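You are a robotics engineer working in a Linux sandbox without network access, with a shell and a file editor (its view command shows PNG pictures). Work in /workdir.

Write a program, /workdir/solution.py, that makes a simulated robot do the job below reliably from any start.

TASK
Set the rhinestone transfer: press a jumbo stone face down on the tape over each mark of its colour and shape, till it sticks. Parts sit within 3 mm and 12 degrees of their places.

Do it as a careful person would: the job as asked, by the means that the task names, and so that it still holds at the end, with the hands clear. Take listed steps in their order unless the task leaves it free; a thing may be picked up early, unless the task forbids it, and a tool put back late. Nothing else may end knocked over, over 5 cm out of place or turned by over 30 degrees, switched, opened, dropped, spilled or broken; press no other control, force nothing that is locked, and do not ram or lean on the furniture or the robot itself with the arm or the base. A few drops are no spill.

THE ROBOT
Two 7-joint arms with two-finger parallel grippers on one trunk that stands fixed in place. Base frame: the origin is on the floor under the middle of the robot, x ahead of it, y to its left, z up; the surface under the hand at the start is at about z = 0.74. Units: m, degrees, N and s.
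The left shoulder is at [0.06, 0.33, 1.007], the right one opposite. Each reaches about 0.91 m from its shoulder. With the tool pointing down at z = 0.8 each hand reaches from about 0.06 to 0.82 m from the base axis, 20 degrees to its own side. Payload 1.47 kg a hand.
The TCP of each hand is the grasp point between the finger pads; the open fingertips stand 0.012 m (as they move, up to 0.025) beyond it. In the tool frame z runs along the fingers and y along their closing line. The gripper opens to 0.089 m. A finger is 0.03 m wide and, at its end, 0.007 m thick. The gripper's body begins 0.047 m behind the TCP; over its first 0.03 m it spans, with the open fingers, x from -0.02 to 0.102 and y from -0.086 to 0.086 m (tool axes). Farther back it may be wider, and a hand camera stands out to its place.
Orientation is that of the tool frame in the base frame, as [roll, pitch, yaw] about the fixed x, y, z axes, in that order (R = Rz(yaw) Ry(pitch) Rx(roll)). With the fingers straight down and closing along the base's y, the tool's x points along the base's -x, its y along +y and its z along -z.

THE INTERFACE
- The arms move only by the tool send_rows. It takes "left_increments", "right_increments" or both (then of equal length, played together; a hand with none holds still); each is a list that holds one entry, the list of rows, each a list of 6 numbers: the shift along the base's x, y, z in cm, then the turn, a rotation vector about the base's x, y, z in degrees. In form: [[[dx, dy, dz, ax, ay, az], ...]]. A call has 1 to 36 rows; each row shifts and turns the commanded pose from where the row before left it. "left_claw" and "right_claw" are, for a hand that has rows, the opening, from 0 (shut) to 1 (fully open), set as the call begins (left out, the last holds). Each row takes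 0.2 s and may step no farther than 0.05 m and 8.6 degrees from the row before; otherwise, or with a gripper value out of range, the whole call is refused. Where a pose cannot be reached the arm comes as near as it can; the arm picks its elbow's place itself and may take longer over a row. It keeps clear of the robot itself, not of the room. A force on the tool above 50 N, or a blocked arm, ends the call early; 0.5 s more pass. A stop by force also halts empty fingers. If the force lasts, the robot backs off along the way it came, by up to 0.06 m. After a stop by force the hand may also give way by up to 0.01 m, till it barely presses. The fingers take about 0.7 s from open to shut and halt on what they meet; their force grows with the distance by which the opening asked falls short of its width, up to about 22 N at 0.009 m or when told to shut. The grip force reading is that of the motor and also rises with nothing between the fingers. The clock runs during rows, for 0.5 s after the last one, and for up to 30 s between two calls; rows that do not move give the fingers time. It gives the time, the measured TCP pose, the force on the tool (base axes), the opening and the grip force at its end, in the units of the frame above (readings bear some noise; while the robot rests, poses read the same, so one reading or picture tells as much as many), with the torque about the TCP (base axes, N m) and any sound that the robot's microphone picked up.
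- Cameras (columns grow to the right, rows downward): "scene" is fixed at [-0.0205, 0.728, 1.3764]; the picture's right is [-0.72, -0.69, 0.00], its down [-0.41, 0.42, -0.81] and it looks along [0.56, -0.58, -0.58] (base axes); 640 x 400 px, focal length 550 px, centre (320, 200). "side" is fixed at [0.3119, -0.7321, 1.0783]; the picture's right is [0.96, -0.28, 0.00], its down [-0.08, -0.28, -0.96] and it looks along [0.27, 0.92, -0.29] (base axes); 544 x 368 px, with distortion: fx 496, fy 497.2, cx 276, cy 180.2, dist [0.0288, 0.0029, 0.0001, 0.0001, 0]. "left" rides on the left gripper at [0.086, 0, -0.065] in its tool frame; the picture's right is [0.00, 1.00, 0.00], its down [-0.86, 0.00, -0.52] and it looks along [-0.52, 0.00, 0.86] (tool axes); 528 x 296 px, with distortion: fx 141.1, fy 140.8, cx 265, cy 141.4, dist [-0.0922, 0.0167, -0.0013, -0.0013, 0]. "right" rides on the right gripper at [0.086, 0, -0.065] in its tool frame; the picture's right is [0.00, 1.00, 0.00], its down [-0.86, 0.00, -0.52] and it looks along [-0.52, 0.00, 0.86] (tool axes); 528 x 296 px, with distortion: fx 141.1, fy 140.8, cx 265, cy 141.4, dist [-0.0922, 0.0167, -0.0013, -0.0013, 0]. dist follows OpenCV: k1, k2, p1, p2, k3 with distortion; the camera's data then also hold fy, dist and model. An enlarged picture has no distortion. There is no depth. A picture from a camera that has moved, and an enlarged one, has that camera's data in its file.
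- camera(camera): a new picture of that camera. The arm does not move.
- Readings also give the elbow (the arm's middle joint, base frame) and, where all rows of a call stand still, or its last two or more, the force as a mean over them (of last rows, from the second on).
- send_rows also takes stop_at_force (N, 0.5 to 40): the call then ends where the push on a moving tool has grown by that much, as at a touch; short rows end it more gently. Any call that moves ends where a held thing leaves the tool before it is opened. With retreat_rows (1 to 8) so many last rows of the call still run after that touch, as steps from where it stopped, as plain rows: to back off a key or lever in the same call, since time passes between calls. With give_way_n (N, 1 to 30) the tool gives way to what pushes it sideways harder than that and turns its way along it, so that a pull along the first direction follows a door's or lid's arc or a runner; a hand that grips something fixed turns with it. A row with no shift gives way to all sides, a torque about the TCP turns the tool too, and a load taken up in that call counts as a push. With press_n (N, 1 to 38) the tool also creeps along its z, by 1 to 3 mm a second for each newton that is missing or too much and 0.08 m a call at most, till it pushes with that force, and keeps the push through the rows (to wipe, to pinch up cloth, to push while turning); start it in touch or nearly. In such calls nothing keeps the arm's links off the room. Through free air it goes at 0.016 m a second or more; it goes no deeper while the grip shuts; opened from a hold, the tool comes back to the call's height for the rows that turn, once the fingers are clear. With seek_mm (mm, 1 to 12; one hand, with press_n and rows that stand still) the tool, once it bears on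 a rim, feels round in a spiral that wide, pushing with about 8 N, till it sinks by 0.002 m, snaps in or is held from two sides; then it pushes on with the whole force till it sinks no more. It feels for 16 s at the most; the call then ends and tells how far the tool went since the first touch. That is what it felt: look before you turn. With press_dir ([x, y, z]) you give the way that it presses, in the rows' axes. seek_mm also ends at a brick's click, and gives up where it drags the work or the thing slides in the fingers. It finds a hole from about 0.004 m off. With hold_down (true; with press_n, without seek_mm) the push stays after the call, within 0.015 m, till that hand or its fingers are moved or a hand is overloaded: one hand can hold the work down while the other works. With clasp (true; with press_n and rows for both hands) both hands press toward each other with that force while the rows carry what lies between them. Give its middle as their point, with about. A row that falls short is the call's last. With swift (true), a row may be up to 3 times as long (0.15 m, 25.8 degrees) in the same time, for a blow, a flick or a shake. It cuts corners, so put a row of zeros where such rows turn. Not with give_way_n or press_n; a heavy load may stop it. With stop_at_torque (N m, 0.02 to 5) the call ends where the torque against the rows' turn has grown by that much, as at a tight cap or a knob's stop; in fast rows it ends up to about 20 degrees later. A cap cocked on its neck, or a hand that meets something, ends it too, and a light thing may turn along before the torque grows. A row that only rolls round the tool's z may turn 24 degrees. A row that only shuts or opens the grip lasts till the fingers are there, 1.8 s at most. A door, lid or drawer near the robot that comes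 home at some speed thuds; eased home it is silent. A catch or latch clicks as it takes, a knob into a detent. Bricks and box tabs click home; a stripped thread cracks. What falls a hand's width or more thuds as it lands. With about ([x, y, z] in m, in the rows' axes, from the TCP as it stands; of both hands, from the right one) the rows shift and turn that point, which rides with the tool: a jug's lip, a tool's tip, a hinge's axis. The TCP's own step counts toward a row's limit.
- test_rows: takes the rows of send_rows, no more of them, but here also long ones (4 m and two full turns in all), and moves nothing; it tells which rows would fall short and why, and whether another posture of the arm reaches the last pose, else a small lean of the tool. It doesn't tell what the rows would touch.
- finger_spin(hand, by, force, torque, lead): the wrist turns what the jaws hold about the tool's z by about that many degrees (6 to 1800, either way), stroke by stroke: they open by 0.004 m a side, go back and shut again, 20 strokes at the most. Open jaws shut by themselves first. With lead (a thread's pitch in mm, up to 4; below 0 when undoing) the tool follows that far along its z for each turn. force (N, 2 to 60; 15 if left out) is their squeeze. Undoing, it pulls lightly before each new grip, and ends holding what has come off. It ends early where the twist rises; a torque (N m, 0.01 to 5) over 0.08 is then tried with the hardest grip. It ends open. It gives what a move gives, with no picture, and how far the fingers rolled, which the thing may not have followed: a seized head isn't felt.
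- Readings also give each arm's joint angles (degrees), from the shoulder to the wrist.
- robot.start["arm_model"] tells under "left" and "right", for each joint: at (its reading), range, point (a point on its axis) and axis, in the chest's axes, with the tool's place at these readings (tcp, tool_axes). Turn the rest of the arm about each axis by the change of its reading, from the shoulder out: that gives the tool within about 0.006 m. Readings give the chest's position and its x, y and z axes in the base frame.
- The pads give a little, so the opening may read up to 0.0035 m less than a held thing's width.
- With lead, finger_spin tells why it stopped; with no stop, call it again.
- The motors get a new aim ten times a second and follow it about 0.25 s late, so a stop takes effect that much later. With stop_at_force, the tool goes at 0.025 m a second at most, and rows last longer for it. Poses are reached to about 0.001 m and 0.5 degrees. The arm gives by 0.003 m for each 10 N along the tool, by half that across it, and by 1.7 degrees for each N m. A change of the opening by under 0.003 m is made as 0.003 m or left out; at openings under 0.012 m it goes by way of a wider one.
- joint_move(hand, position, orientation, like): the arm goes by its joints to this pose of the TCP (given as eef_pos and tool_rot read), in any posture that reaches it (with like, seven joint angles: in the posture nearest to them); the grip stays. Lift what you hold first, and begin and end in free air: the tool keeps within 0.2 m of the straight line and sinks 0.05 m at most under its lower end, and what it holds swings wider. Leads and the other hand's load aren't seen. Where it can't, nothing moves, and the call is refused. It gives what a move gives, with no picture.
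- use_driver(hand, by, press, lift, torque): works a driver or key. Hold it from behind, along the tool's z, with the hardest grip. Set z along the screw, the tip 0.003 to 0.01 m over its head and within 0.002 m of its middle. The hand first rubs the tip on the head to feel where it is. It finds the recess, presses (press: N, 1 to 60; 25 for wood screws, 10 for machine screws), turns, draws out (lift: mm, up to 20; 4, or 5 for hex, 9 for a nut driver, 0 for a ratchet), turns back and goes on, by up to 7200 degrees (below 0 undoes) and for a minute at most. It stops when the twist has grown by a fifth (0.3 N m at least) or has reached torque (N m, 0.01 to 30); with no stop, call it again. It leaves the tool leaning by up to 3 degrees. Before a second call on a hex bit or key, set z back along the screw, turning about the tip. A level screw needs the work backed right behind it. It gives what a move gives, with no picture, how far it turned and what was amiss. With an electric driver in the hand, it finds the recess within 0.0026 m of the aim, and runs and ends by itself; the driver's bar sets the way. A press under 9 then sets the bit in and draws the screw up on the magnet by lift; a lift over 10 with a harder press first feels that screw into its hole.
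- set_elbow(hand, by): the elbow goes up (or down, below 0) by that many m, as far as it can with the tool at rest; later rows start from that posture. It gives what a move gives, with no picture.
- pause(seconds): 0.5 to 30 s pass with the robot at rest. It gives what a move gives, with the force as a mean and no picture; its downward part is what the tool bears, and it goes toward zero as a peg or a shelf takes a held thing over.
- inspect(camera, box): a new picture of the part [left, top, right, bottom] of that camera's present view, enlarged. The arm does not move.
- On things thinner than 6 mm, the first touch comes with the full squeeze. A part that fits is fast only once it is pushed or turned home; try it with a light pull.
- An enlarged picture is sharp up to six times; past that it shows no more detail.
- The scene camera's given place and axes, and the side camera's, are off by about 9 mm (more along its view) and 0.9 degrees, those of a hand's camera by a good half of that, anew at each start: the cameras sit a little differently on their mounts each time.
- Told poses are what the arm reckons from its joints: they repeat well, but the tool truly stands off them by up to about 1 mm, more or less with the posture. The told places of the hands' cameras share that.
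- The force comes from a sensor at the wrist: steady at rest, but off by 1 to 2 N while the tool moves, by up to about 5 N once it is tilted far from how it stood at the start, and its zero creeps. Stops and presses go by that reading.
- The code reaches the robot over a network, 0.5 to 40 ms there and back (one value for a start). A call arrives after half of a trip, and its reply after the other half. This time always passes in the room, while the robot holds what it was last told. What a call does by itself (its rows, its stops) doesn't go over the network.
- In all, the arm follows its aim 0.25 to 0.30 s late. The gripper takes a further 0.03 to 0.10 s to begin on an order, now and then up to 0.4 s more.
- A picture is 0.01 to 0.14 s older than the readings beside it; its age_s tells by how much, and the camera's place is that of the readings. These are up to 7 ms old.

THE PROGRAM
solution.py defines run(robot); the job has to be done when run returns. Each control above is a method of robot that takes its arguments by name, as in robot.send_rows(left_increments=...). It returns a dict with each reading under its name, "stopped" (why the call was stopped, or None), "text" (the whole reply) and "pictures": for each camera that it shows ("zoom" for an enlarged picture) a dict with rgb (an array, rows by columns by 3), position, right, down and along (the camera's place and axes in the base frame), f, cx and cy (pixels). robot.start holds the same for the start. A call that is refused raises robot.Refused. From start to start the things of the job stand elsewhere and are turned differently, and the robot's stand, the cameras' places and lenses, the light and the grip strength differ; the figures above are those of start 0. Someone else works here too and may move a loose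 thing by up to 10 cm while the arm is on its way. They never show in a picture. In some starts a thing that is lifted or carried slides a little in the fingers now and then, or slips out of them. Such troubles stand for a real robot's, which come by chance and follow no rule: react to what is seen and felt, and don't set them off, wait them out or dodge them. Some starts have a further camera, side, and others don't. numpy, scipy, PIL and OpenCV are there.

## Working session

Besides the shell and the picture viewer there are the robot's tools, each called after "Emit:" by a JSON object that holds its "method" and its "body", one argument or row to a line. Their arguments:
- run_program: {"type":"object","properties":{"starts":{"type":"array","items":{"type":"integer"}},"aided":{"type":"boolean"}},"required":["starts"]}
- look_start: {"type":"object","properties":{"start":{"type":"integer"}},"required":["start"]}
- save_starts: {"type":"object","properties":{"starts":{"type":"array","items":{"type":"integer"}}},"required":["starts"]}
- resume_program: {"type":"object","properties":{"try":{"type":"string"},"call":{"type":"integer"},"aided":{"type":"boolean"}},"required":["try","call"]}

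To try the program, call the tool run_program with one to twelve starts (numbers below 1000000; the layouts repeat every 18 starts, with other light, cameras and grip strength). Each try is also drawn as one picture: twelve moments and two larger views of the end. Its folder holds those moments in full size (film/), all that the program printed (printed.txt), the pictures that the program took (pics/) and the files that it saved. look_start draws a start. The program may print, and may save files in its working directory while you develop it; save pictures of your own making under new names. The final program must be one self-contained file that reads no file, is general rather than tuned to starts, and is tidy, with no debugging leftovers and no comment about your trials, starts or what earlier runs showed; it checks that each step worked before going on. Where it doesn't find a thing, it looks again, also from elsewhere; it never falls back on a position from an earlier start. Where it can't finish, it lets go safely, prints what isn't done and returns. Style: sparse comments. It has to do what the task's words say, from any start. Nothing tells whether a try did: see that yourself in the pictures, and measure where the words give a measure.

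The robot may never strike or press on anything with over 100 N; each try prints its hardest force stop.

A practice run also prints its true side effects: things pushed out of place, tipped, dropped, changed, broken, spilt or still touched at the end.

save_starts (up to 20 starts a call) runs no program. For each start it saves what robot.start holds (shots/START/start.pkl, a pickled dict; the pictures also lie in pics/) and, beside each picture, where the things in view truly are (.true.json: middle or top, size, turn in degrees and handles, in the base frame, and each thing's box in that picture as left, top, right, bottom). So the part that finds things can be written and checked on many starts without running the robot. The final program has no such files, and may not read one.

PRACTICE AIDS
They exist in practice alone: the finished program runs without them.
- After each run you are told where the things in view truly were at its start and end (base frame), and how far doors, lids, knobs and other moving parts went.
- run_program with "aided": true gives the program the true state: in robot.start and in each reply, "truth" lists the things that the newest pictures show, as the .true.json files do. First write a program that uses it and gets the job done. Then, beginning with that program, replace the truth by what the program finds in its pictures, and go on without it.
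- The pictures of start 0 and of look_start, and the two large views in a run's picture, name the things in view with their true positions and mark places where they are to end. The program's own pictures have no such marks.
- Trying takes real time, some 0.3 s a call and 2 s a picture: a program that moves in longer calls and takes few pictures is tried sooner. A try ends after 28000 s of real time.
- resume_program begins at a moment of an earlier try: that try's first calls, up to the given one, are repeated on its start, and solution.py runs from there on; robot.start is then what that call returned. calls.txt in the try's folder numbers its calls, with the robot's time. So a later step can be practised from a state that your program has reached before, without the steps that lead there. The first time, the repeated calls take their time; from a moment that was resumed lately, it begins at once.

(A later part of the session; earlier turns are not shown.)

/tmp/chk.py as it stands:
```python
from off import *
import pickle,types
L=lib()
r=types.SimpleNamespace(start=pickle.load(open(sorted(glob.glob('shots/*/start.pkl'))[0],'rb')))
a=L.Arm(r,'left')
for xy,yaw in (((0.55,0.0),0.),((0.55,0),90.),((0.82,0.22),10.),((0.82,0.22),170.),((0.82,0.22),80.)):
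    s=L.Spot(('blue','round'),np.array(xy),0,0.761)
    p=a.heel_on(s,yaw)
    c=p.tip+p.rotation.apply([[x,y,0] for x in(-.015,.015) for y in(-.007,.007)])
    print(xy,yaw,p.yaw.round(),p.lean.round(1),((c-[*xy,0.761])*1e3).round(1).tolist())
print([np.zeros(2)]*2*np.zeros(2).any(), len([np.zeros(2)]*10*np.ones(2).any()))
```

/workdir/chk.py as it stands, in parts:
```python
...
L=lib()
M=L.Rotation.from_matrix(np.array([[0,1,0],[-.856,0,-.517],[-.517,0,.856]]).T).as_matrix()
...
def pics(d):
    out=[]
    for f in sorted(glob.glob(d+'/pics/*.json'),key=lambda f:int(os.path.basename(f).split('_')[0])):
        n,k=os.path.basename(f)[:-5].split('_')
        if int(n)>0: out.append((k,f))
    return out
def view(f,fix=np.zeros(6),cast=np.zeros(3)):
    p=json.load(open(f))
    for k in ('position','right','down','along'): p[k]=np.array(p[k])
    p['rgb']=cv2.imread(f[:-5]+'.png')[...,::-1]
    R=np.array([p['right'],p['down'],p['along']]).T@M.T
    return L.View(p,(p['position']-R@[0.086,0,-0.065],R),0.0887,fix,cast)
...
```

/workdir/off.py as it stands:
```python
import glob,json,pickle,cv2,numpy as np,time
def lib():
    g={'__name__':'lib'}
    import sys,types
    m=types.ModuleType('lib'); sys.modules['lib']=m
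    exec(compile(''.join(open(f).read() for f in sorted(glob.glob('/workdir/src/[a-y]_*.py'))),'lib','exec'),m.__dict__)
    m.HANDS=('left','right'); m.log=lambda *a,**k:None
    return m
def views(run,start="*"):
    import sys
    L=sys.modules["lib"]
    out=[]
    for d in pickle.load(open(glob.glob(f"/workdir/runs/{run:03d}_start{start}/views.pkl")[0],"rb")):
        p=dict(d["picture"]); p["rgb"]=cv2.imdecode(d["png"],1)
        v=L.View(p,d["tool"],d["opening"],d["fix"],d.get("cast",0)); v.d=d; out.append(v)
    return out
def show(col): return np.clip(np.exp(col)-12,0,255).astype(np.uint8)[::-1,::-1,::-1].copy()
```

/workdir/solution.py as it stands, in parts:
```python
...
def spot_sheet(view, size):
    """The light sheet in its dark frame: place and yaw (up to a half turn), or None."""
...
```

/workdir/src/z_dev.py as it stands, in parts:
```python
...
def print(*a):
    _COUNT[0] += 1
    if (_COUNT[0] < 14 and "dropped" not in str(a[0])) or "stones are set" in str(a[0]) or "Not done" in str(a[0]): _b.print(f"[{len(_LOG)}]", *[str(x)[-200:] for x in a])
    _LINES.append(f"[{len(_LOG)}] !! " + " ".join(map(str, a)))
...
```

```bash
cd /workdir && md5sum solution.py && ls runs | tail -12 && python seq.py runs/040_start36011 0 32 | head -80
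```

```text
d9ede70c6ce65a15c34629e02dadd916  solution.py
038_start23010
038_start24016
038_start25002
039_start11
039_start12
039_start14
040_start36011
040_start37812
040_start39613
040_start41414
040_start43215
040_start45017
```

```bash
cd /workdir && cat runs/040_start36011/printed.txt | head -40; echo ------; cat runs/040_start41414/printed.txt | head -60; cat seq.py; cat ov.py; cat chk.py
```

```text
All 20 stones are set.
------
A step failed: the fingers did not get hold of the orange round stone.
A step failed: the orange round stone is not where it was.
All 20 stones are set.
"""seq.py RUNDIR first last [cols]: montage of the pictures taken by calls first..last"""
import sys,cv2,numpy as np,json
from chk import pics
d=sys.argv[1]
C=[l.split() for l in open(d+'/calls.txt')]
C=[c for c in C if len(c)>3]
shots=[int(c[0]) for c in C if c[3] in('inspect','camera')]
P=pics(d); assert len(P)==len(shots),(len(P),len(shots))
if len(sys.argv)==2:
    s=''.join({'inspect':'i','send_rows':'s','camera':'c','joint_move':'J'}.get(c[3],'?') for c in C)
    import re
    std=r'sisisissssscisssssssssscisi'
    k=0
    while k<len(s):
        m=re.match(r'sisisis{4,6}cis{9,11}ci',s[k:])
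        if m: print('.',end=''); k+=m.end(); last=True; continue
        j=k+1
        while j<len(s) and not re.match(r'sisisis{4,6}cis{9,11}ci',s[j:]): j+=1
        t=re.sub(r'(.)\1{3,}',lambda m:m.group(1)+str(len(m.group(0))),s[k:j])
        print(f'[{k+1}-{j} {t}]',end=''); k=j
    print(); sys.exit()
a,b=int(sys.argv[2]),int(sys.argv[3]); cols=int(sys.argv[4]) if len(sys.argv)>4 else 4
W=int(sys.argv[5]) if len(sys.argv)>5 else 240
T=[]
for n,(k,f) in zip(shots,P):
    if a<=n<=b:
        im=cv2.imread(f[:-5]+'.png'); s=W/max(im.shape[:2]); im=cv2.resize(im,None,fx=s,fy=s,interpolation=cv2.INTER_AREA)
        t=np.zeros((W,W,3),np.uint8); t[:im.shape[0],:im.shape[1]]=im[:W,:W]
        p=json.load(open(f)); cv2.putText(t,f"{n} {p['position'][0]:.2f} {p['position'][1]:.2f}",(2,W-4),0,0.45,(0,255,255),1); T.append(t)
while len(T)%cols: T.append(np.zeros((W,W,3),np.uint8))
cv2.imwrite('v/m1.png',np.vstack([np.hstack(T[i:i+cols]) for i in range(0,len(T),cols)]))
"""Overlay of first and last scene frame, and of the first survey against the last review's wide views (plan at table level)."""
from plan import *
def tile(d):
    f=sorted(glob.glob(d+'/film/*.png')); a,b=[cv2.cvtColor(cv2.imread(x),6) for x in (f[0],f[-1])]
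    sc=cv2.resize(np.dstack([b,b,a]),(320,200),interpolation=cv2.INTER_AREA)
    out,views,board=calib(d); tb=L.Table(views,board); g=L.Grid((0.72,board[1]),(0.16,0.34),0.0016)
    P=pics(d); w=[i for i,(k,f) in enumerate(P) if k!='zoom'][-2]; hand=P[w][0]
    pl=[view(P[i][1],*out[hand]).plan(g,0.74) for i in (w-1,w)]
    im=np.where(pl[0][1][...,None],pl[0][0],pl[1][0])
    im=np.clip((np.exp(im)-12)*1.15,0,255).astype(np.uint8)[...,::-1].copy()
    e=abs(tb.grid.read(tb.in_wide,g.xy))<0.002; e[:,::2]=False; im[e]=(0,0,255)
    im=im[::-1,::-1][:200].copy(); cv2.putText(sc,d.split('start')[1],(2,14),0,0.5,(0,255,255),1)
    return np.hstack([sc[:,:250] if 0 else sc,im[:,30:-30]])
if __name__=='__main__':
    from multiprocessing import Pool
    with Pool(2) as p: T=p.map(tile,sorted(glob.glob('runs/%03d_start*'%int(sys.argv[1]))))
    while len(T)%2: T.append(T[0]*0)
    cv2.imwrite('v/m2.png',np.vstack([np.hstack(T[i:i+2]) for i in range(0,len(T),2)]))
"""Offline check of a clean run: offsets of all 20 stones from the known pattern, from the last pictures."""
import sys,glob,json,os,cv2,numpy as np
from off import lib
L=lib()
M=L.Rotation.from_matrix(np.array([[0,1,0],[-.856,0,-.517],[-.517,0,.856]]).T).as_matrix()
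MK=[('blue',-16.2,v,0) for v in (44.6,17.6,-9.4,-36.4)]+[('blue',*p,0) for p in ((-43.1,44.6),(-68.8,37.1),(-68.9,10.3),(-43.2,2.8),(-58,-19.7),(-75.6,-39.7))]
MK+=[('orange',*p,0) for p in ((21.7,44.6),(48.7,44.6),(75.7,44.6),(75.7,17.6),(75.7,-9.4),(75.7,-36.4),(21.6,6.8),(48.7,6.8))]
MK+=[('green',-28.7,-67.5,180),('green',28.8,-63.3,20)]
def pics(d):
    out=[]
    for f in sorted(glob.glob(d+'/pics/*.json'),key=lambda f:int(os.path.basename(f).split('_')[0])):
        n,k=os.path.basename(f)[:-5].split('_')
        if int(n)>0: out.append((k,f))
    return out
def view(f,fix=np.zeros(6),cast=np.zeros(3)):
    p=json.load(open(f))
    for k in ('position','right','down','along'): p[k]=np.array(p[k])
    p['rgb']=cv2.imread(f[:-5]+'.png')[...,::-1]
    R=np.array([p['right'],p['down'],p['along']]).T@M.T
    return L.View(p,(p['position']-R@[0.086,0,-0.065],R),0.0887,fix,cast)
def check(d):
    P=pics(d)
    whole=[i for i,(k,f) in enumerate(P) if k!='zoom'][-2:]
    hand=P[whole[-1]][0]
    z=[f for k,f in P if k=='zoom']
    zs=[json.load(open(f))['position'][2] for f in z[:30]]
    cal=[i for i in range(len(zs)-5) if zs[i]>1.06 and all(h<1.06 for h in zs[i+1:i+6])]
    o=cal[-2 if hand=='left' else -1]
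    vs=[view(f) for f in z[o+1:o+6]]
    pose=next(p for p in (L.spot_sheet(v,L.SHEET_SIZE) for v in [view(z[o])]+vs) if p is not None)
    fix,pose,size,mis=L.adjust(vs,pose,L.SHEET_SIZE)
    cast=L.colour_cast(vs,pose,size)
    pose=next(p for p in (L.spot_sheet(view(P[i][1],fix,cast),size) for i in (whole[0]-1,*whole)) if p is not None)
    y0={7:-2,11:-178}.get(int(d.split("start")[1])%18,-90); pose[2]=y0+L.wrap(2*(pose[2]-y0))/2
    res={m:[] for m in MK}; tiles={}
    for w in whole:
        pose=L.fit_sheet(view(P[w][1],fix,cast),pose,size,0.006)
        zs=[view(f,fix,cast) for k,f in P[w+1:w+21]]
        for m in MK:
            xy=pose[:2]+L.turn(np.array(m[1:3])/1e3,pose[2])
            v=min(zs,key=lambda v:L.norm(v.middle(L.SET_Z)-xy))
            shape='drop' if m[0]=='green' else 'round'
            s=L.study(v,xy,L.SET_Z,reach=0.005).into(pose)
            res[m].append(s)
            g=L.Grid(xy,0.017,0.0003,pose[2])
            im=np.clip(np.exp(v.plan(g,L.SET_Z)[0])-12,0,255).astype(np.uint8)[...,::-1].copy()
            pts=L.turn(L.outline(shape)[0]*0.6,m[3])/g.step+g.middle
            cv2.polylines(im,[np.round(pts[:,::-1]*8).astype(np.int32)],True,(0,0,255),1,cv2.LINE_AA,3)
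            tiles[m]=im
    offs=[L.norm(np.mean([s.xy for s in r],0)*1e3-m[1:3]) for m,r in res.items()]
    bad=[(m,[(s.kind,round(s.score,2)) for s in r]) for m,r in res.items() if not any(s.kind==(m[0],'drop' if m[0]=='green' else 'round') and s.score>0.25 for s in r)]
    ang=[[round(float(L.wrap(s.angle-m[3]))) for s in r] for m,r in res.items() if m[0]=='green']
    print(os.path.basename(d),'max off %.1f mean %.1f'%(max(offs),np.mean(offs)),'drops off',np.round(offs[-2:],1),'turned',ang,'odd',bad,[(m,[(np.round(s.xy*1e3-m[1:3],1).tolist(),round(s.score,2)) for s in r]) for (m,r),o in zip(res.items(),offs) if o>2])
    return [tiles[m] for m in MK]
if __name__=='__main__':
    rows=[]
    for d in sorted(sum((glob.glob('runs/%03d_start%s'%(int(r.split(',')[0]),(r+',*').split(',')[1])) for r in sys.argv[1:]),[])):
        try: t=check(d)
        except Exception as e:
            import traceback; traceback.print_exc(); continue
        rows.append(np.hstack([cv2.resize(x,(60,60),interpolation=cv2.INTER_AREA) for x in t[:18]]+[cv2.resize(x,(60,60),interpolation=cv2.INTER_AREA) for x in t[18:]]))
    cv2.imwrite('v/m1.png',np.vstack(rows))
```

```bash
cd /workdir && python seq.py runs/040_start36011 1 32 6 200; cp v/m1.png v/a1.png; python seq.py runs/040_start41414; python seq.py runs/040_start41414 360 395 6 200; cp v/m1.png v/a2.png; python ov.py 40; head -32 runs/040_start36011/calls.txt | cut -c1-120
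```

```text
[1-72 sJsJsisisisisisissisisisisisisi4si4si4si4ssi4si4si4si4si]..........[325-326 sJ].[352-390 sisisis7cis10cisisisis6].....[517-596 sisisisssi4si4si4si4ssi4si4si4si4sissisisis5cis13ci].[622-638 ssisisis10].[664-900 ssisci20sci20s142isci20sci20ssJ]
1 2.4 s send_rows
2 3.7 s joint_move
3 6.6 s send_rows
4 8.1 s joint_move
5 11.9 s send_rows
6 11.9 s inspect
7 13.6 s send_rows
8 13.6 s inspect
9 15.7 s send_rows
10 15.7 s inspect
11 18.2 s send_rows
12 18.2 s inspect
13 19.9 s send_rows
14 20.0 s inspect
15 22.9 s send_rows
16 22.9 s inspect
17 25.3 s send_rows
18 25.3 s inspect
19 26.9 s send_rows
20 26.9 s inspect
21 29.0 s send_rows
22 29.0 s inspect
23 31.6 s send_rows
24 31.6 s inspect
25 33.3 s send_rows
26 33.3 s inspect
27 36.2 s send_rows
28 36.2 s inspect
29 40.2 s send_rows
30 43.8 s joint_move
31 47.7 s send_rows
32 47.7 s inspect
```

View /workdir/v/a1.png

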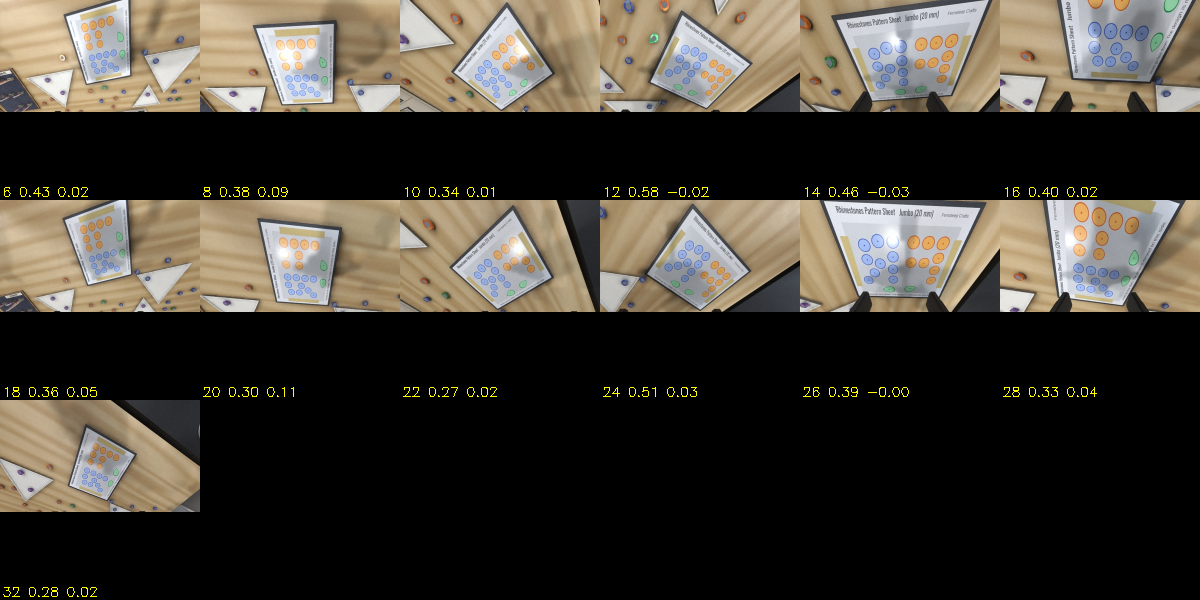

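View /workdir/v/a2.png

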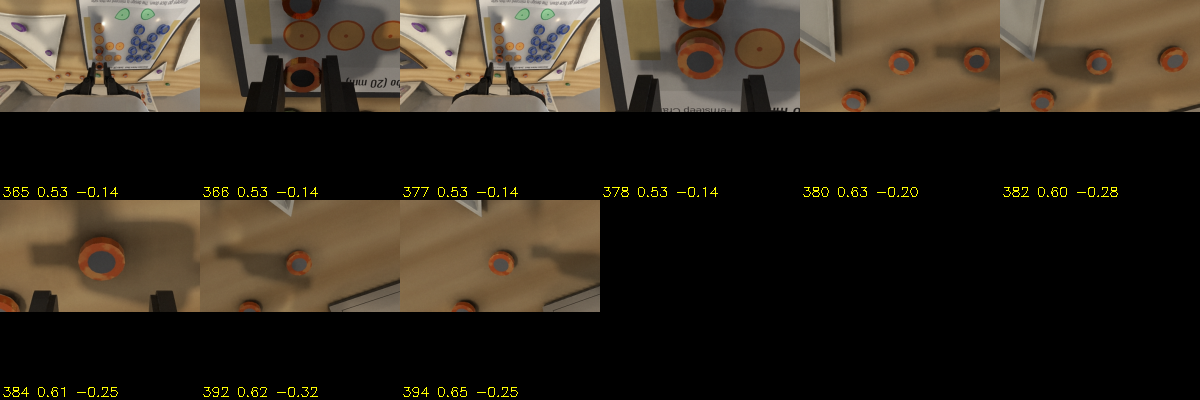

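View /workdir/v/m2.png

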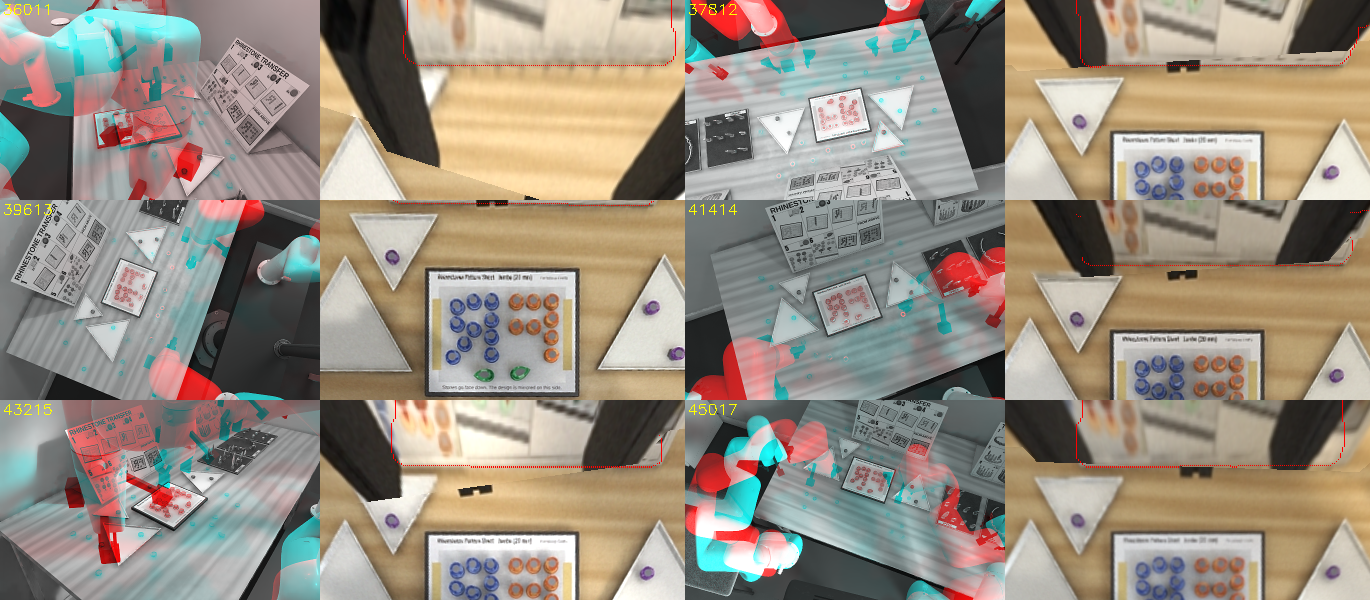

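```bash
cd /workdir && cat > t1.py <<'E'
from chk import *
d='runs/040_start36011'
P=pics(d)
for k,f in P[:13]:
    v=view(f); p=L.spot_sheet(v,L.SHEET_SIZE)
    j=json.load(open(f))
    R=np.array([j['right'],j['down'],j['along']]).T@M.T
    tcp=np.array(j['position'])-R@[0.086,0,-0.065]
    print(os.path.basename(f),np.round(tcp,3),None if p is None else np.round(p,3))
d='runs/040_start41414'
C=[l.split() for l in open(d+'/calls.txt')]
C=[c for c in C if len(c)>3]
shots=[int(c[0]) for c in C if c[3] in('inspect','camera')]
for n,(k,f) in zip(shots,pics(d)):
    if 379<=n<=400 or 515<=n<=526:
        j=json.load(open(f))
        R=np.array([j['right'],j['down'],j['along']]).T@M.T
        tcp=np.array(j['position'])-R@[0.086,0,-0.065]
        print(n,os.path.basename(f),np.round(tcp,3))
for c in C[378:395]: print(c)
E
python t1.py; grep -n "get hold of" -B45 -A12 solution.py | sed -n 1,110p
```

```text
008_zoom.json [5.190e-01 1.000e-03 1.024e+00] [0.46  0.025 1.265]
010_zoom.json [0.467 0.086 0.947] [0.459 0.025 1.379]
012_zoom.json [0.396 0.075 0.946] [0.458 0.025 1.433]
015_zoom.json [0.535 0.056 0.946] [0.457 0.024 1.746]
017_zoom.json [0.464 0.055 0.826] [4.36000e-01 2.90000e-02 1.82142e+02]
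019_zoom.json [0.491 0.027 0.827] None
022_zoom.json [0.439 0.026 1.024] [0.383 0.054 1.018]
024_zoom.json [0.384 0.115 0.946] [0.383 0.054 1.154]
026_zoom.json [0.315 0.094 0.946] [0.382 0.053 0.934]
029_zoom.json [0.453 0.094 0.946] [0.381 0.053 1.263]
031_zoom.json [0.384 0.084 0.826] [ 0.383  0.043 -0.312]
033_zoom.json [0.413 0.059 0.826] None
039_zoom.json [0.362 0.054 1.024] [0.383 0.046 1.99 ]
380 421_zoom.json [ 0.708 -0.229  0.854]
382 423_zoom.json [ 0.681 -0.304  0.854]
384 425_zoom.json [ 0.697 -0.267  0.809]
392 434_zoom.json [ 0.699 -0.357  0.854]
394 436_zoom.json [ 0.732 -0.283  0.855]
396 438_zoom.json [ 0.718 -0.323  0.809]
515 562_right.json [ 0.572 -0.083  0.809]
516 563_zoom.json [ 0.572 -0.083  0.809]
518 565_zoom.json [ 0.707 -0.229  0.854]
520 567_zoom.json [ 0.68  -0.304  0.854]
522 569_zoom.json [ 0.726 -0.278  0.854]
526 573_zoom.json [ 0.372 -0.39   1.025]
['379', '489.6', 's', 'send_rows']
['380', '489.6', 's', 'inspect']
['381', '491.4', 's', 'send_rows']
['382', '491.4', 's', 'inspect']
['383', '492.9', 's', 'send_rows']
['384', '492.9', 's', 'inspect']
['385', '494.3', 's', 'send_rows']
['386', '496.9', 's', 'send_rows']
['387', '498.5', 's', 'send_rows']
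['388', '499.9', 's', 'send_rows']
['389', '501.4', 's', 'send_rows']
['390', '504.3', 's', 'send_rows']
['391', '507.2', 's', 'send_rows']
['392', '507.3', 's', 'inspect']
['393', '508.9', 's', 'send_rows']
['394', '508.9', 's', 'inspect']
['395', '510.3', 's', 'send_rows']
945-        return Grip(stone.xy, YAWS[yaw], AHEADS[ahead], slack, room[yaw, ahead], direct)
946-
947-    def choose(self, mark):
948-        """The next stone and the arm for it; a stray stone on the board goes first."""
949-        def cost(option):
950-            stone, arm = option
951-            leans = arm.lean_for(stone.xy), arm.lean_for(mark.out_of(self.board).xy)
952-            return (norm(stone.xy - arm.shoulder[:2]) + 0.15 * (arm is not self.arm) + 0.03 * sum(leans)
953-                    + (max(leans) > SLIGHT_LEAN) + stone.failures + 0.5 * (stone.score < 2) - 3 * strays(stone))
954-
955-        def strays(stone):
956-            return past_board(stone.xy, self.board) < 0 and stone.kind in [m.kind for m in self.marks]
957-
958-        options = [(s, arm) for s in self.stones for arm in self.arms if (s.kind == mark.kind or strays(s))
959-                   and s.failures < 3 and arm.side * s.xy[1] > -0.2 and arm.lean_for(s.xy) <= MOST_LEAN]
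960-        return min(options, key=cost, default=None)
961-
962-    def free_place(self):
963-        """A bare place near the board that both arms reach."""
964-        xy = self.table.grid.xy
965-        room = np.minimum.reduce([self.table.free, past_board(xy, self.board)]
966-                                 + [norm(xy - s.xy) - STONE_R for s in self.stones])
967-        farthest = np.maximum(*(norm(xy - arm.shoulder[:2]) for arm in self.arms))
968-        cost = squeeze(room, 0.055, 0.01) + squeeze(-farthest, -0.62, 0.02) + squeeze(xy[..., 0], 0.33, 0.02)
969-        return xy[peak(-cost - norm(xy - self.arm.aim.tip[:2]))]
970-
971-    # ---- handling
972-
973-    def take(self, stone, grip):
974-        arm, width = self.arm, stone.pinch(grip.yaw)[1]
975-        self.travel(self.grip_pose(stone, grip.yaw, grip.ahead).at_least(stone.z + 0.03), width + grip.slack)
976-        seen = study(arm.look(stone.xy, stone.z, 0.03), stone.xy, stone.z, reach=0.004, shapes=stone.kind[1:])
977-        if seen.score < 0.25:
978-            raise Trouble(f"the {stone.name} stone is not where it was")
979-        stone.xy, stone.angle = seen.xy, seen.angle
980-        pose = self.grip_pose(stone, grip.yaw, grip.ahead)
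981-        depth, bite = pose.depth(grip.ahead)
982-        arm.move(pose.at_height(stone.z - depth + STONE_H + 0.001), step=0.012)
983-        if arm.feel(stone.z - depth, 0.001):
984-            if arm.aim.tip[2] > stone.z - depth + bite - 0.0025:
985-                raise Trouble(f"the fingers met something beside the {stone.name} stone")
986-            arm.move(arm.aim.at_height(arm.aim.tip[2] + 0.0006))
987-        arm.set_fingers(0)
988-        if not 0.014 < arm.opening < width + 0.004:
989-            arm.set_fingers(width + grip.slack)
990:            raise Trouble(f"the fingers did not get hold of the {stone.name} stone")
991-        self.stones.remove(stone)
992-        self.held = replace(stone.into(arm.pose.frame), z=stone.z - arm.pose.tip[2])
993-        self.tilt = turn(arm.aim.lean, -arm.aim.yaw)
994-        arm.lift()
995-
996-    def let_go(self):
997-        arm, width = self.arm, self.arm.opening
998-        for _ in range(3):
999-            if arm.opening < width + NARROW_SLACK / 2:
1000-                arm.set_fingers(width + NARROW_SLACK)
1001-        stone, self.held = self.held.out_of(arm.pose.frame), None
1002-        return stone
```

```bash
cd /workdir && ls runs/040_start41414 | head; python seq.py runs/040_start41414 517 600 8 160; cp v/m1.png v/a1.png; python - <<'E'
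import cv2,numpy as np
d='runs/040_start41414/pics/'
import glob
fs=['421_zoom','423_zoom','425_zoom','434_zoom','436_zoom','565_zoom','567_zoom','569_zoom']
T=[cv2.resize(cv2.imread(d+f+'.png'),(320,180),interpolation=cv2.INTER_AREA) for f in fs]
cv2.imwrite('v/a2.png',np.vstack([np.hstack(T[:4]),np.hstack(T[4:])]))
E
```

```text
calls.txt
film
film.png
pics
printed.txt
solution.py
```

View /workdir/v/a2.png

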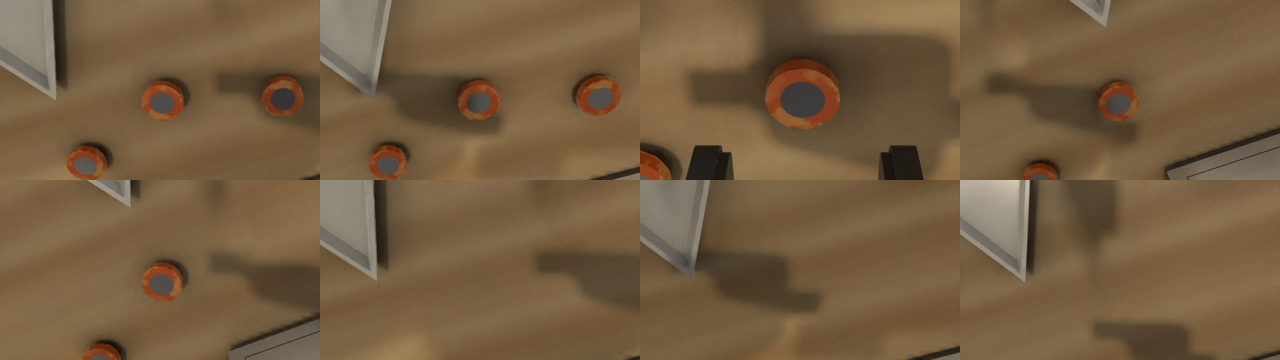

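View /workdir/v/a1.png

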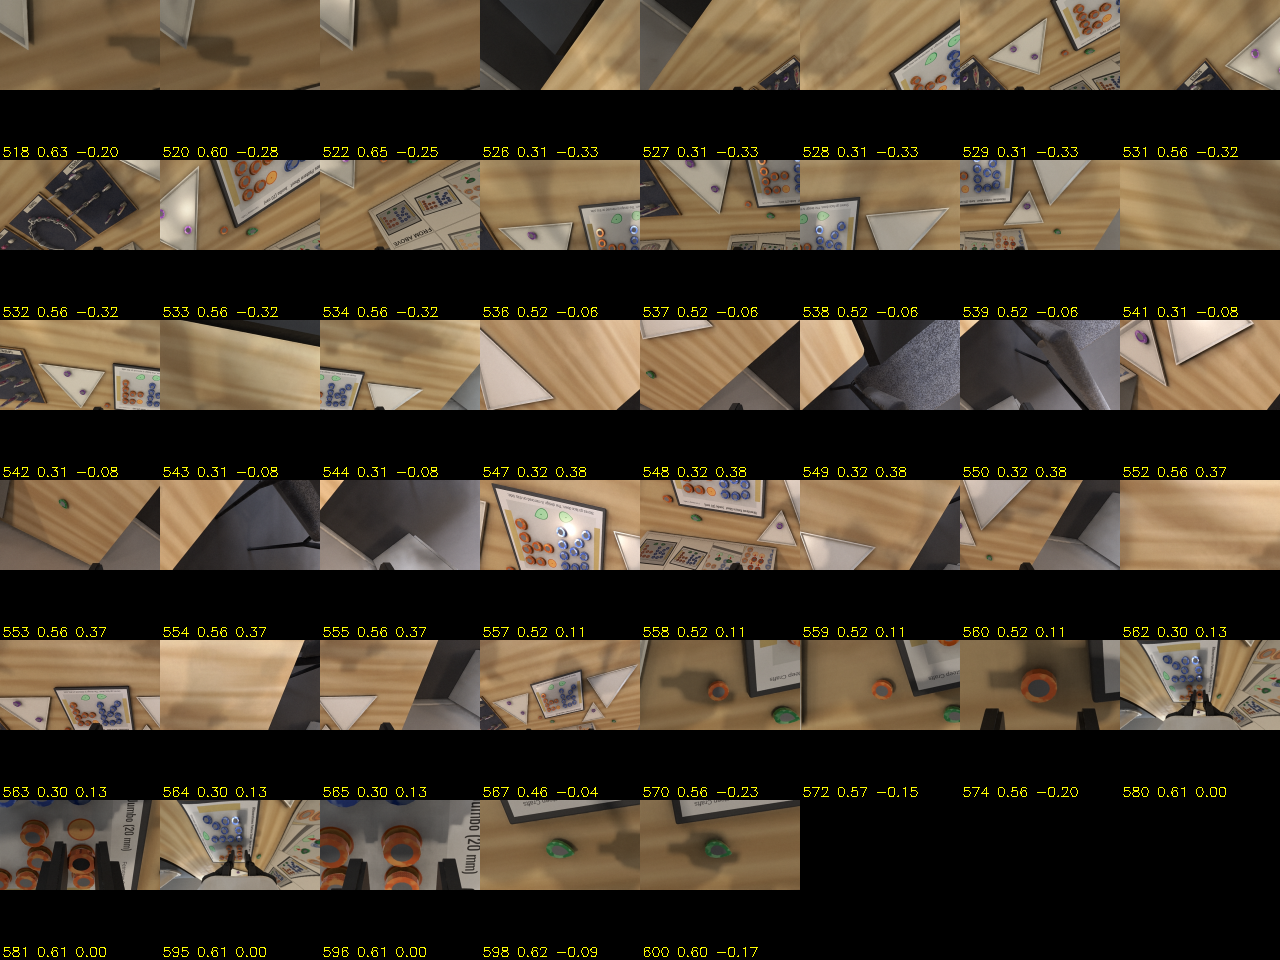

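Emit:
{"method": "run_program", "body": {
  "starts": [57602,59403,66607,68408,70209,72010],
  "aided": false
}}

```text
start 57602: the program ran to its end; ended at 1026 s after 832 calls; force stops 0; side effects: none; picture: runs/041_start57602/film.png
truly, at the start (base frame, m): pattern board middle [0.565, -0.065, 0.746], turned -90.0 degrees; jumbo orange stone middle [0.699, -0.082, 0.744], turned -83.0 degrees; jumbo orange stone middle [0.722, -0.168, 0.744], turned 108.0 degrees; jumbo orange stone middle [0.726, -0.207, 0.744], turned 100.0 degrees; jumbo orange stone middle [0.627, -0.233, 0.744], turned 14.0 degrees; jumbo orange stone middle [0.668, -0.393, 0.744], turned 31.0 degrees; jumbo orange stone middle [0.397, -0.284, 0.744], turned 11.0 degrees; jumbo orange stone middle [0.717, -0.35, 0.744], turned 16.0 degrees; jumbo orange stone middle [0.414, -0.135, 0.744], turned 171.0 degrees; jumbo blue stone middle [0.593, 0.106, 0.744], turned -25.0 degrees; jumbo blue stone middle [0.533, 0.11, 0.748], turned -40.0 degrees; jumbo blue stone middle [0.55, 0.274, 0.744], turned 134.0 degrees; jumbo blue stone middle [0.578, 0.316, 0.744], turned -158.0 degrees; jumbo blue stone middle [0.691, 0.28, 0.744], turned -29.0 degrees; jumbo blue stone middle [0.417, -0.082, 0.744], turned 119.0 degrees; jumbo blue stone middle [0.347, -0.035, 0.744], turned 19.0 degrees
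truly, at the end (base frame, m): pattern board middle [0.565, -0.065, 0.746], turned -90.0 degrees; jumbo orange stone middle [0.61, -0.087, 0.756], turned -175.0 degrees; jumbo orange stone middle [0.572, -0.087, 0.756], turned 28.0 degrees; jumbo orange stone middle [0.61, -0.113, 0.756], turned 19.0 degrees; jumbo orange stone middle [0.555, -0.141, 0.756], turned 22.0 degrees; jumbo orange stone middle [0.529, -0.141, 0.756], turned 55.0 degrees; jumbo orange stone middle [0.583, -0.141, 0.757], turned 22.0 degrees; jumbo orange stone middle [0.572, -0.114, 0.756], turned -49.0 degrees; jumbo orange stone middle [0.611, -0.141, 0.756], turned 165.0 degrees; jumbo blue stone middle [0.603, 0.004, 0.756], turned 30.0 degrees; jumbo blue stone middle [0.568, -0.022, 0.756], turned 49.0 degrees; jumbo blue stone middle [0.584, -0.048, 0.756], turned 63.0 degrees; jumbo blue stone middle [0.61, -0.049, 0.756], turned -172.0 degrees; jumbo blue stone middle [0.546, -0.007, 0.756], turned -61.0 degrees; jumbo blue stone middle [0.576, 0.004, 0.756], turned -139.0 degrees; jumbo blue stone middle [0.525, 0.011, 0.756], turned -174.0 degrees
All 20 stones are set.

start 59403: the program ran to its end; ended at 1107 s after 869 calls; force stops 0; side effects: none; picture: runs/041_start59403/film.png
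truly, at the start (base frame, m): pattern board middle [0.565, -0.015, 0.746], turned -90.0 degrees; jumbo orange stone middle [0.429, 0.035, 0.744], turned -47.0 degrees; jumbo orange stone middle [0.73, -0.107, 0.744], turned -60.0 degrees; jumbo orange stone middle [0.34, -0.103, 0.744], turned 29.0 degrees; jumbo orange stone middle [0.395, -0.101, 0.744], turned 64.0 degrees; jumbo orange stone middle [0.644, -0.317, 0.744], turned 123.0 degrees; jumbo orange stone middle [0.734, -0.16, 0.744], turned -29.0 degrees; jumbo orange stone middle [0.586, -0.348, 0.744], turned -68.0 degrees; jumbo orange stone middle [0.721, -0.327, 0.744], turned -164.0 degrees; jumbo blue stone middle [0.656, 0.353, 0.744], turned 11.0 degrees; jumbo blue stone middle [0.834, 0.202, 0.744], turned 173.0 degrees; jumbo blue stone middle [0.458, 0.244, 0.744], turned -76.0 degrees; jumbo blue stone middle [0.369, 0.031, 0.744], turned -6.0 degrees; jumbo blue stone middle [0.699, -0.004, 0.744], turned 26.0 degrees; jumbo blue stone middle [0.534, 0.205, 0.748], turned 88.0 degrees; jumbo blue stone middle [0.737, 0.043, 0.744], turned 100.0 degrees
truly, at the end (base frame, m): pattern board middle [0.565, -0.015, 0.746], turned -90.0 degrees; jumbo orange stone middle [0.61, -0.091, 0.756], turned -48.0 degrees; jumbo orange stone middle [0.573, -0.035, 0.756], turned -141.0 degrees; jumbo orange stone middle [0.583, -0.09, 0.756], turned 11.0 degrees; jumbo orange stone middle [0.556, -0.09, 0.756], turned 52.0 degrees; jumbo orange stone middle [0.572, -0.063, 0.756], turned 85.0 degrees; jumbo orange stone middle [0.611, -0.037, 0.756], turned -114.0 degrees; jumbo orange stone middle [0.53, -0.091, 0.756], turned -19.0 degrees; jumbo orange stone middle [0.61, -0.064, 0.756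], turned 119.0 degrees; jumbo blue stone middle [0.576, 0.054, 0.756], turned 63.0 degrees; jumbo blue stone middle [0.526, 0.061, 0.756], turned -40.0 degrees; jumbo blue stone middle [0.61, 0.001, 0.756], turned -83.0 degrees; jumbo blue stone middle [0.529, 0.001, 0.756], turned 12.0 degrees; jumbo blue stone middle [0.602, 0.054, 0.756], turned 34.0 degrees; jumbo blue stone middle [0.568, 0.029, 0.756], turned 175.0 degrees; jumbo blue stone middle [0.546, 0.043, 0.756], turned 96.0 degrees
All 20 stones are set.

start 66607: the program ran to its end; ended at 1095 s after 862 calls; force stops 0; side effects: none; picture: runs/041_start66607/film.png
truly, at the start (base frame, m): pattern board middle [0.489, -0.032, 0.746], turned -2.0 degrees; jumbo orange stone middle [0.727, -0.128, 0.744], turned -176.0 degrees; jumbo orange stone middle [0.476, -0.161, 0.744], turned 91.0 degrees; jumbo orange stone middle [0.726, -0.358, 0.744], turned -175.0 degrees; jumbo orange stone middle [0.363, -0.189, 0.744], turned -170.0 degrees; jumbo orange stone middle [0.646, -0.138, 0.744], turned -52.0 degrees; jumbo orange stone middle [0.626, -0.28, 0.748], turned -48.0 degrees; jumbo orange stone middle [0.63, -0.184, 0.744], turned 139.0 degrees; jumbo orange stone middle [0.716, -0.267, 0.744], turned 2.0 degrees; jumbo blue stone middle [0.401, 0.102, 0.744], turned -111.0 degrees; jumbo blue stone middle [0.589, 0.365, 0.744], turned -173.0 degrees; jumbo blue stone middle [0.522, 0.405, 0.744], turned -84.0 degrees; jumbo blue stone middle [0.339, 0.129, 0.744], turned 152.0 degrees; jumbo blue stone middle [0.664, 0.02, 0.744], turned 82.0 degrees; jumbo blue stone middle [0.527, 0.203, 0.748], turned 83.0 degrees; jumbo blue stone middle [0.728, -0.078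, 0.744], turned -109.0 degrees
truly, at the end (base frame, m): pattern board middle [0.489, -0.032, 0.746], turned -2.0 degrees; jumbo orange stone middle [0.511, -0.025, 0.756], turned -171.0 degrees; jumbo orange stone middle [0.564, -0.044, 0.756], turned -1.0 degrees; jumbo orange stone middle [0.513, 0.012, 0.756], turned -154.0 degrees; jumbo orange stone middle [0.566, -0.017, 0.756], turned -160.0 degrees; jumbo orange stone middle [0.538, -0.026, 0.756], turned -58.0 degrees; jumbo orange stone middle [0.566, 0.01, 0.756], turned -127.0 degrees; jumbo orange stone middle [0.563, -0.072, 0.757], turned 53.0 degrees; jumbo orange stone middle [0.539, 0.012, 0.756], turned 9.0 degrees; jumbo blue stone middle [0.473, -0.041, 0.756], turned -12.0 degrees; jumbo blue stone middle [0.421, -0.019, 0.756], turned 144.0 degrees; jumbo blue stone middle [0.471, -0.067, 0.756], turned -23.0 degrees; jumbo blue stone middle [0.474, -0.013, 0.756], turned -104.0 degrees; jumbo blue stone middle [0.421, 0.007, 0.756], turned 178.0 degrees; jumbo blue stone middle [0.446, -0.027, 0.756], turned 79.0 degrees; jumbo blue stone middle [0.431, -0.048, 0.756], turned 148.0 degrees
All 20 stones are set.

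start 68408: the program ran to its end; ended at 1990 s after 2046 calls; force stops 0; side effects: none; picture: runs/041_start68408/film.png
truly, at the start (base frame, m): pattern board middle [0.565, 0.035, 0.746], turned -90.0 degrees; jumbo orange stone middle [0.706, -0.018, 0.744], turned -59.0 degrees; jumbo orange stone middle [0.631, -0.306, 0.744], turned -155.0 degrees; jumbo orange stone middle [0.716, -0.154, 0.744], turned 11.0 degrees; jumbo orange stone middle [0.4, -0.12, 0.744], turned -12.0 degrees; jumbo orange stone middle [0.451, -0.169, 0.744], turned 12.0 degrees; jumbo orange stone middle [0.395, -0.044, 0.744], turned -120.0 degrees; jumbo orange stone middle [0.369, -0.211, 0.744], turned 20.0 degrees; jumbo orange stone middle [0.537, -0.14, 0.748], turned -58.0 degrees; jumbo blue stone middle [0.302, 0.125, 0.744], turned -74.0 degrees; jumbo blue stone middle [0.46, 0.383, 0.744], turned 67.0 degrees; jumbo blue stone middle [0.686, 0.328, 0.744], turned 179.0 degrees; jumbo blue stone middle [0.361, 0.189, 0.744], turned 108.0 degrees; jumbo blue stone middle [0.573, 0.185, 0.744], turned -153.0 degrees; jumbo blue stone middle [0.435, 0.142, 0.744], turned -70.0 degrees; jumbo blue stone middle [0.36, 0.141, 0.744], turned 127.0 degrees
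truly, at the end (base frame, m): pattern board middle [0.566, 0.034, 0.746], turned -90.0 degrees; jumbo orange stone middle [0.611, -0.014, 0.756], turned -159.0 degrees; jumbo orange stone middle [0.61, -0.041, 0.756], turned -111.0 degrees; jumbo orange stone middle [0.573, -0.015, 0.756], turned -73.0 degrees; jumbo orange stone middle [0.573, 0.012, 0.756], turned -111.0 degrees; jumbo orange stone middle [0.557, -0.041, 0.756], turned 14.0 degrees; jumbo orange stone middle [0.61, 0.012, 0.756], turned 140.0 degrees; jumbo orange stone middle [0.584, -0.041, 0.756], turned 23.0 degrees; jumbo orange stone middle [0.529, -0.042, 0.756], turned -59.0 degrees; jumbo blue stone middle [0.557, 0.05, 0.756], turned -67.0 degrees; jumbo blue stone middle [0.611, 0.051, 0.756], turned 37.0 degrees; jumbo blue stone middle [0.547, 0.093, 0.756], turned 151.0 degrees; jumbo blue stone middle [0.53, 0.051, 0.756], turned 116.0 degrees; jumbo blue stone middle [0.611, 0.077, 0.756], turned -160.0 degrees; jumbo blue stone middle [0.569, 0.077, 0.756], turned 31.0 degrees; jumbo blue stone middle [0.584, 0.051, 0.756], turned 140.0 degrees
A step failed: the left arm was stopped: stopped in row 15 (left hand): the held thing left the tool; the commanded pose is now the measured one.
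A step failed: no blue round stone was found.
A step failed: no blue round stone was found.
A step failed: no blue round stone was found.
A step failed: no blue round stone was found.
A step failed: no blue round stone was found.
A step failed: the orange round stone is not where it was.
A step failed: the orange round stone is not where it was.
A step failed: no blue round stone was found.
A step failed: no blue round stone was found.
A step failed: no blue round stone was found.
A step failed: no blue round stone was found.
A step failed: no blue round stone was found.
A step failed: no blue round stone was found.
A step failed: no blue round stone was found.
A step failed: no blue round stone was found.
A step failed: no blue round stone was found.
A step failed: no blue round stone was found.
A step failed: no blue round stone was found.
A step failed: no blue round stone was found.
Not done, with 19 of 20 stones set: these marks have no stone: blue round.

start 70209: the program ran to its end; ended at 1108 s after 913 calls; force stops 0; side effects: none; picture: runs/041_start70209/film.png
truly, at the start (base frame, m): pattern board middle [0.587, -0.064, 0.746], turned -90.0 degrees; jumbo orange stone middle [0.422, -0.094, 0.744], turned -60.0 degrees; jumbo orange stone middle [0.463, -0.343, 0.744], turned 123.0 degrees; jumbo orange stone middle [0.392, -0.376, 0.744], turned -49.0 degrees; jumbo orange stone middle [0.38, -0.112, 0.744], turned -80.0 degrees; jumbo orange stone middle [0.723, -0.071, 0.744], turned -81.0 degrees; jumbo orange stone middle [0.398, -0.198, 0.744], turned -86.0 degrees; jumbo orange stone middle [0.548, -0.263, 0.748], turned 144.0 degrees; jumbo orange stone middle [0.352, -0.192, 0.744], turned -135.0 degrees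; jumbo blue stone middle [0.52, 0.288, 0.744], turned 148.0 degrees; jumbo blue stone middle [0.494, 0.244, 0.744], turned 62.0 degrees; jumbo blue stone middle [0.599, 0.318, 0.744], turned -121.0 degrees; jumbo blue stone middle [0.346, 0.225, 0.744], turned 119.0 degrees; jumbo blue stone middle [0.593, 0.22, 0.749], turned 57.0 degrees; jumbo blue stone middle [0.413, 0.268, 0.744], turned 121.0 degrees; jumbo blue stone middle [0.452, 0.082, 0.744], turned 34.0 degrees
truly, at the end (base frame, m): pattern board middle [0.588, -0.064, 0.746], turned -90.0 degrees; jumbo orange stone middle [0.594, -0.112, 0.756], turned -169.0 degrees; jumbo orange stone middle [0.55, -0.14, 0.756], turned 144.0 degrees; jumbo orange stone middle [0.632, -0.087, 0.756], turned -119.0 degrees; jumbo orange stone middle [0.578, -0.14, 0.756], turned -97.0 degrees; jumbo orange stone middle [0.594, -0.086, 0.756], turned -172.0 degrees; jumbo orange stone middle [0.605, -0.14, 0.756], turned -90.0 degrees; jumbo orange stone middle [0.632, -0.113, 0.756], turned 72.0 degrees; jumbo orange stone middle [0.632, -0.14, 0.756], turned -144.0 degrees; jumbo blue stone middle [0.632, -0.049, 0.756], turned 83.0 degrees; jumbo blue stone middle [0.551, -0.047, 0.756], turned 40.0 degrees; jumbo blue stone middle [0.599, 0.005, 0.756], turned -65.0 degrees; jumbo blue stone middle [0.606, -0.048, 0.756], turned 104.0 degrees; jumbo blue stone middle [0.626, 0.005, 0.756], turned 57.0 degrees; jumbo blue stone middle [0.579, -0.048, 0.756], turned 113.0 degrees; jumbo blue stone middle [0.591, -0.021, 0.756], turned 134.0 degrees
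A step failed: the orange round stone is not where it was.
A step failed: the orange round stone is not where it was.
All 20 stones are set.

start 72010: the program ran to its end; ended at 1135 s after 867 calls; force stops 0; side effects: none; picture: runs/041_start72010/film.png
truly, at the start (base frame, m): pattern board middle [0.565, -0.015, 0.746], turned -90.0 degrees; jumbo orange stone middle [0.638, -0.323, 0.744], turned 33.0 degrees; jumbo orange stone middle [0.567, -0.345, 0.744], turned 80.0 degrees; jumbo orange stone middle [0.412, -0.114, 0.744], turned -143.0 degrees; jumbo orange stone middle [0.745, -0.268, 0.744], turned 79.0 degrees; jumbo orange stone middle [0.401, -0.169, 0.744], turned -47.0 degrees; jumbo orange stone middle [0.728, -0.162, 0.744], turned -143.0 degrees; jumbo orange stone middle [0.458, -0.256, 0.744], turned 99.0 degrees; jumbo orange stone middle [0.426, -0.387, 0.744], turned 164.0 degrees; jumbo blue stone middle [0.556, 0.283, 0.748], turned -105.0 degrees; jumbo blue stone middle [0.426, 0.218, 0.744], turned -87.0 degrees; jumbo blue stone middle [0.735, -0.08, 0.744], turned 13.0 degrees; jumbo blue stone middle [0.581, 0.138, 0.744], turned 88.0 degrees; jumbo blue stone middle [0.714, 0.0, 0.744], turned 58.0 degrees; jumbo blue stone middle [0.615, 0.312, 0.744], turned -47.0 degrees; jumbo blue stone middle [0.404, 0.301, 0.744], turned 22.0 degrees
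truly, at the end (base frame, m): pattern board middle [0.566, -0.015, 0.746], turned -90.0 degrees; jumbo orange stone middle [0.611, -0.063, 0.756], turned -14.0 degrees; jumbo orange stone middle [0.572, -0.064, 0.756], turned -124.0 degrees; jumbo orange stone middle [0.53, -0.091, 0.756], turned -150.0 degrees; jumbo orange stone middle [0.572, -0.037, 0.756], turned 4.0 degrees; jumbo orange stone middle [0.583, -0.091, 0.756], turned -56.0 degrees; jumbo orange stone middle [0.61, -0.036, 0.756], turned 133.0 degrees; jumbo orange stone middle [0.557, -0.09, 0.756], turned 106.0 degrees; jumbo orange stone middle [0.61, -0.091, 0.756], turned 168.0 degrees; jumbo blue stone middle [0.529, 0.001, 0.756], turned -119.0 degrees; jumbo blue stone middle [0.611, 0.001, 0.756], turned -91.0 degrees; jumbo blue stone middle [0.546, 0.043, 0.756], turned 1.0 degrees; jumbo blue stone middle [0.576, 0.054, 0.756], turned 126.0 degrees; jumbo blue stone middle [0.61, 0.027, 0.756], turned 166.0 degrees; jumbo blue stone middle [0.569, 0.028, 0.756], turned 26.0 degrees; jumbo blue stone middle [0.583, 0.002, 0.756], turned -4.0 degrees
A step failed: the fingers met something beside the green drop stone.
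All 20 stones are set.
```

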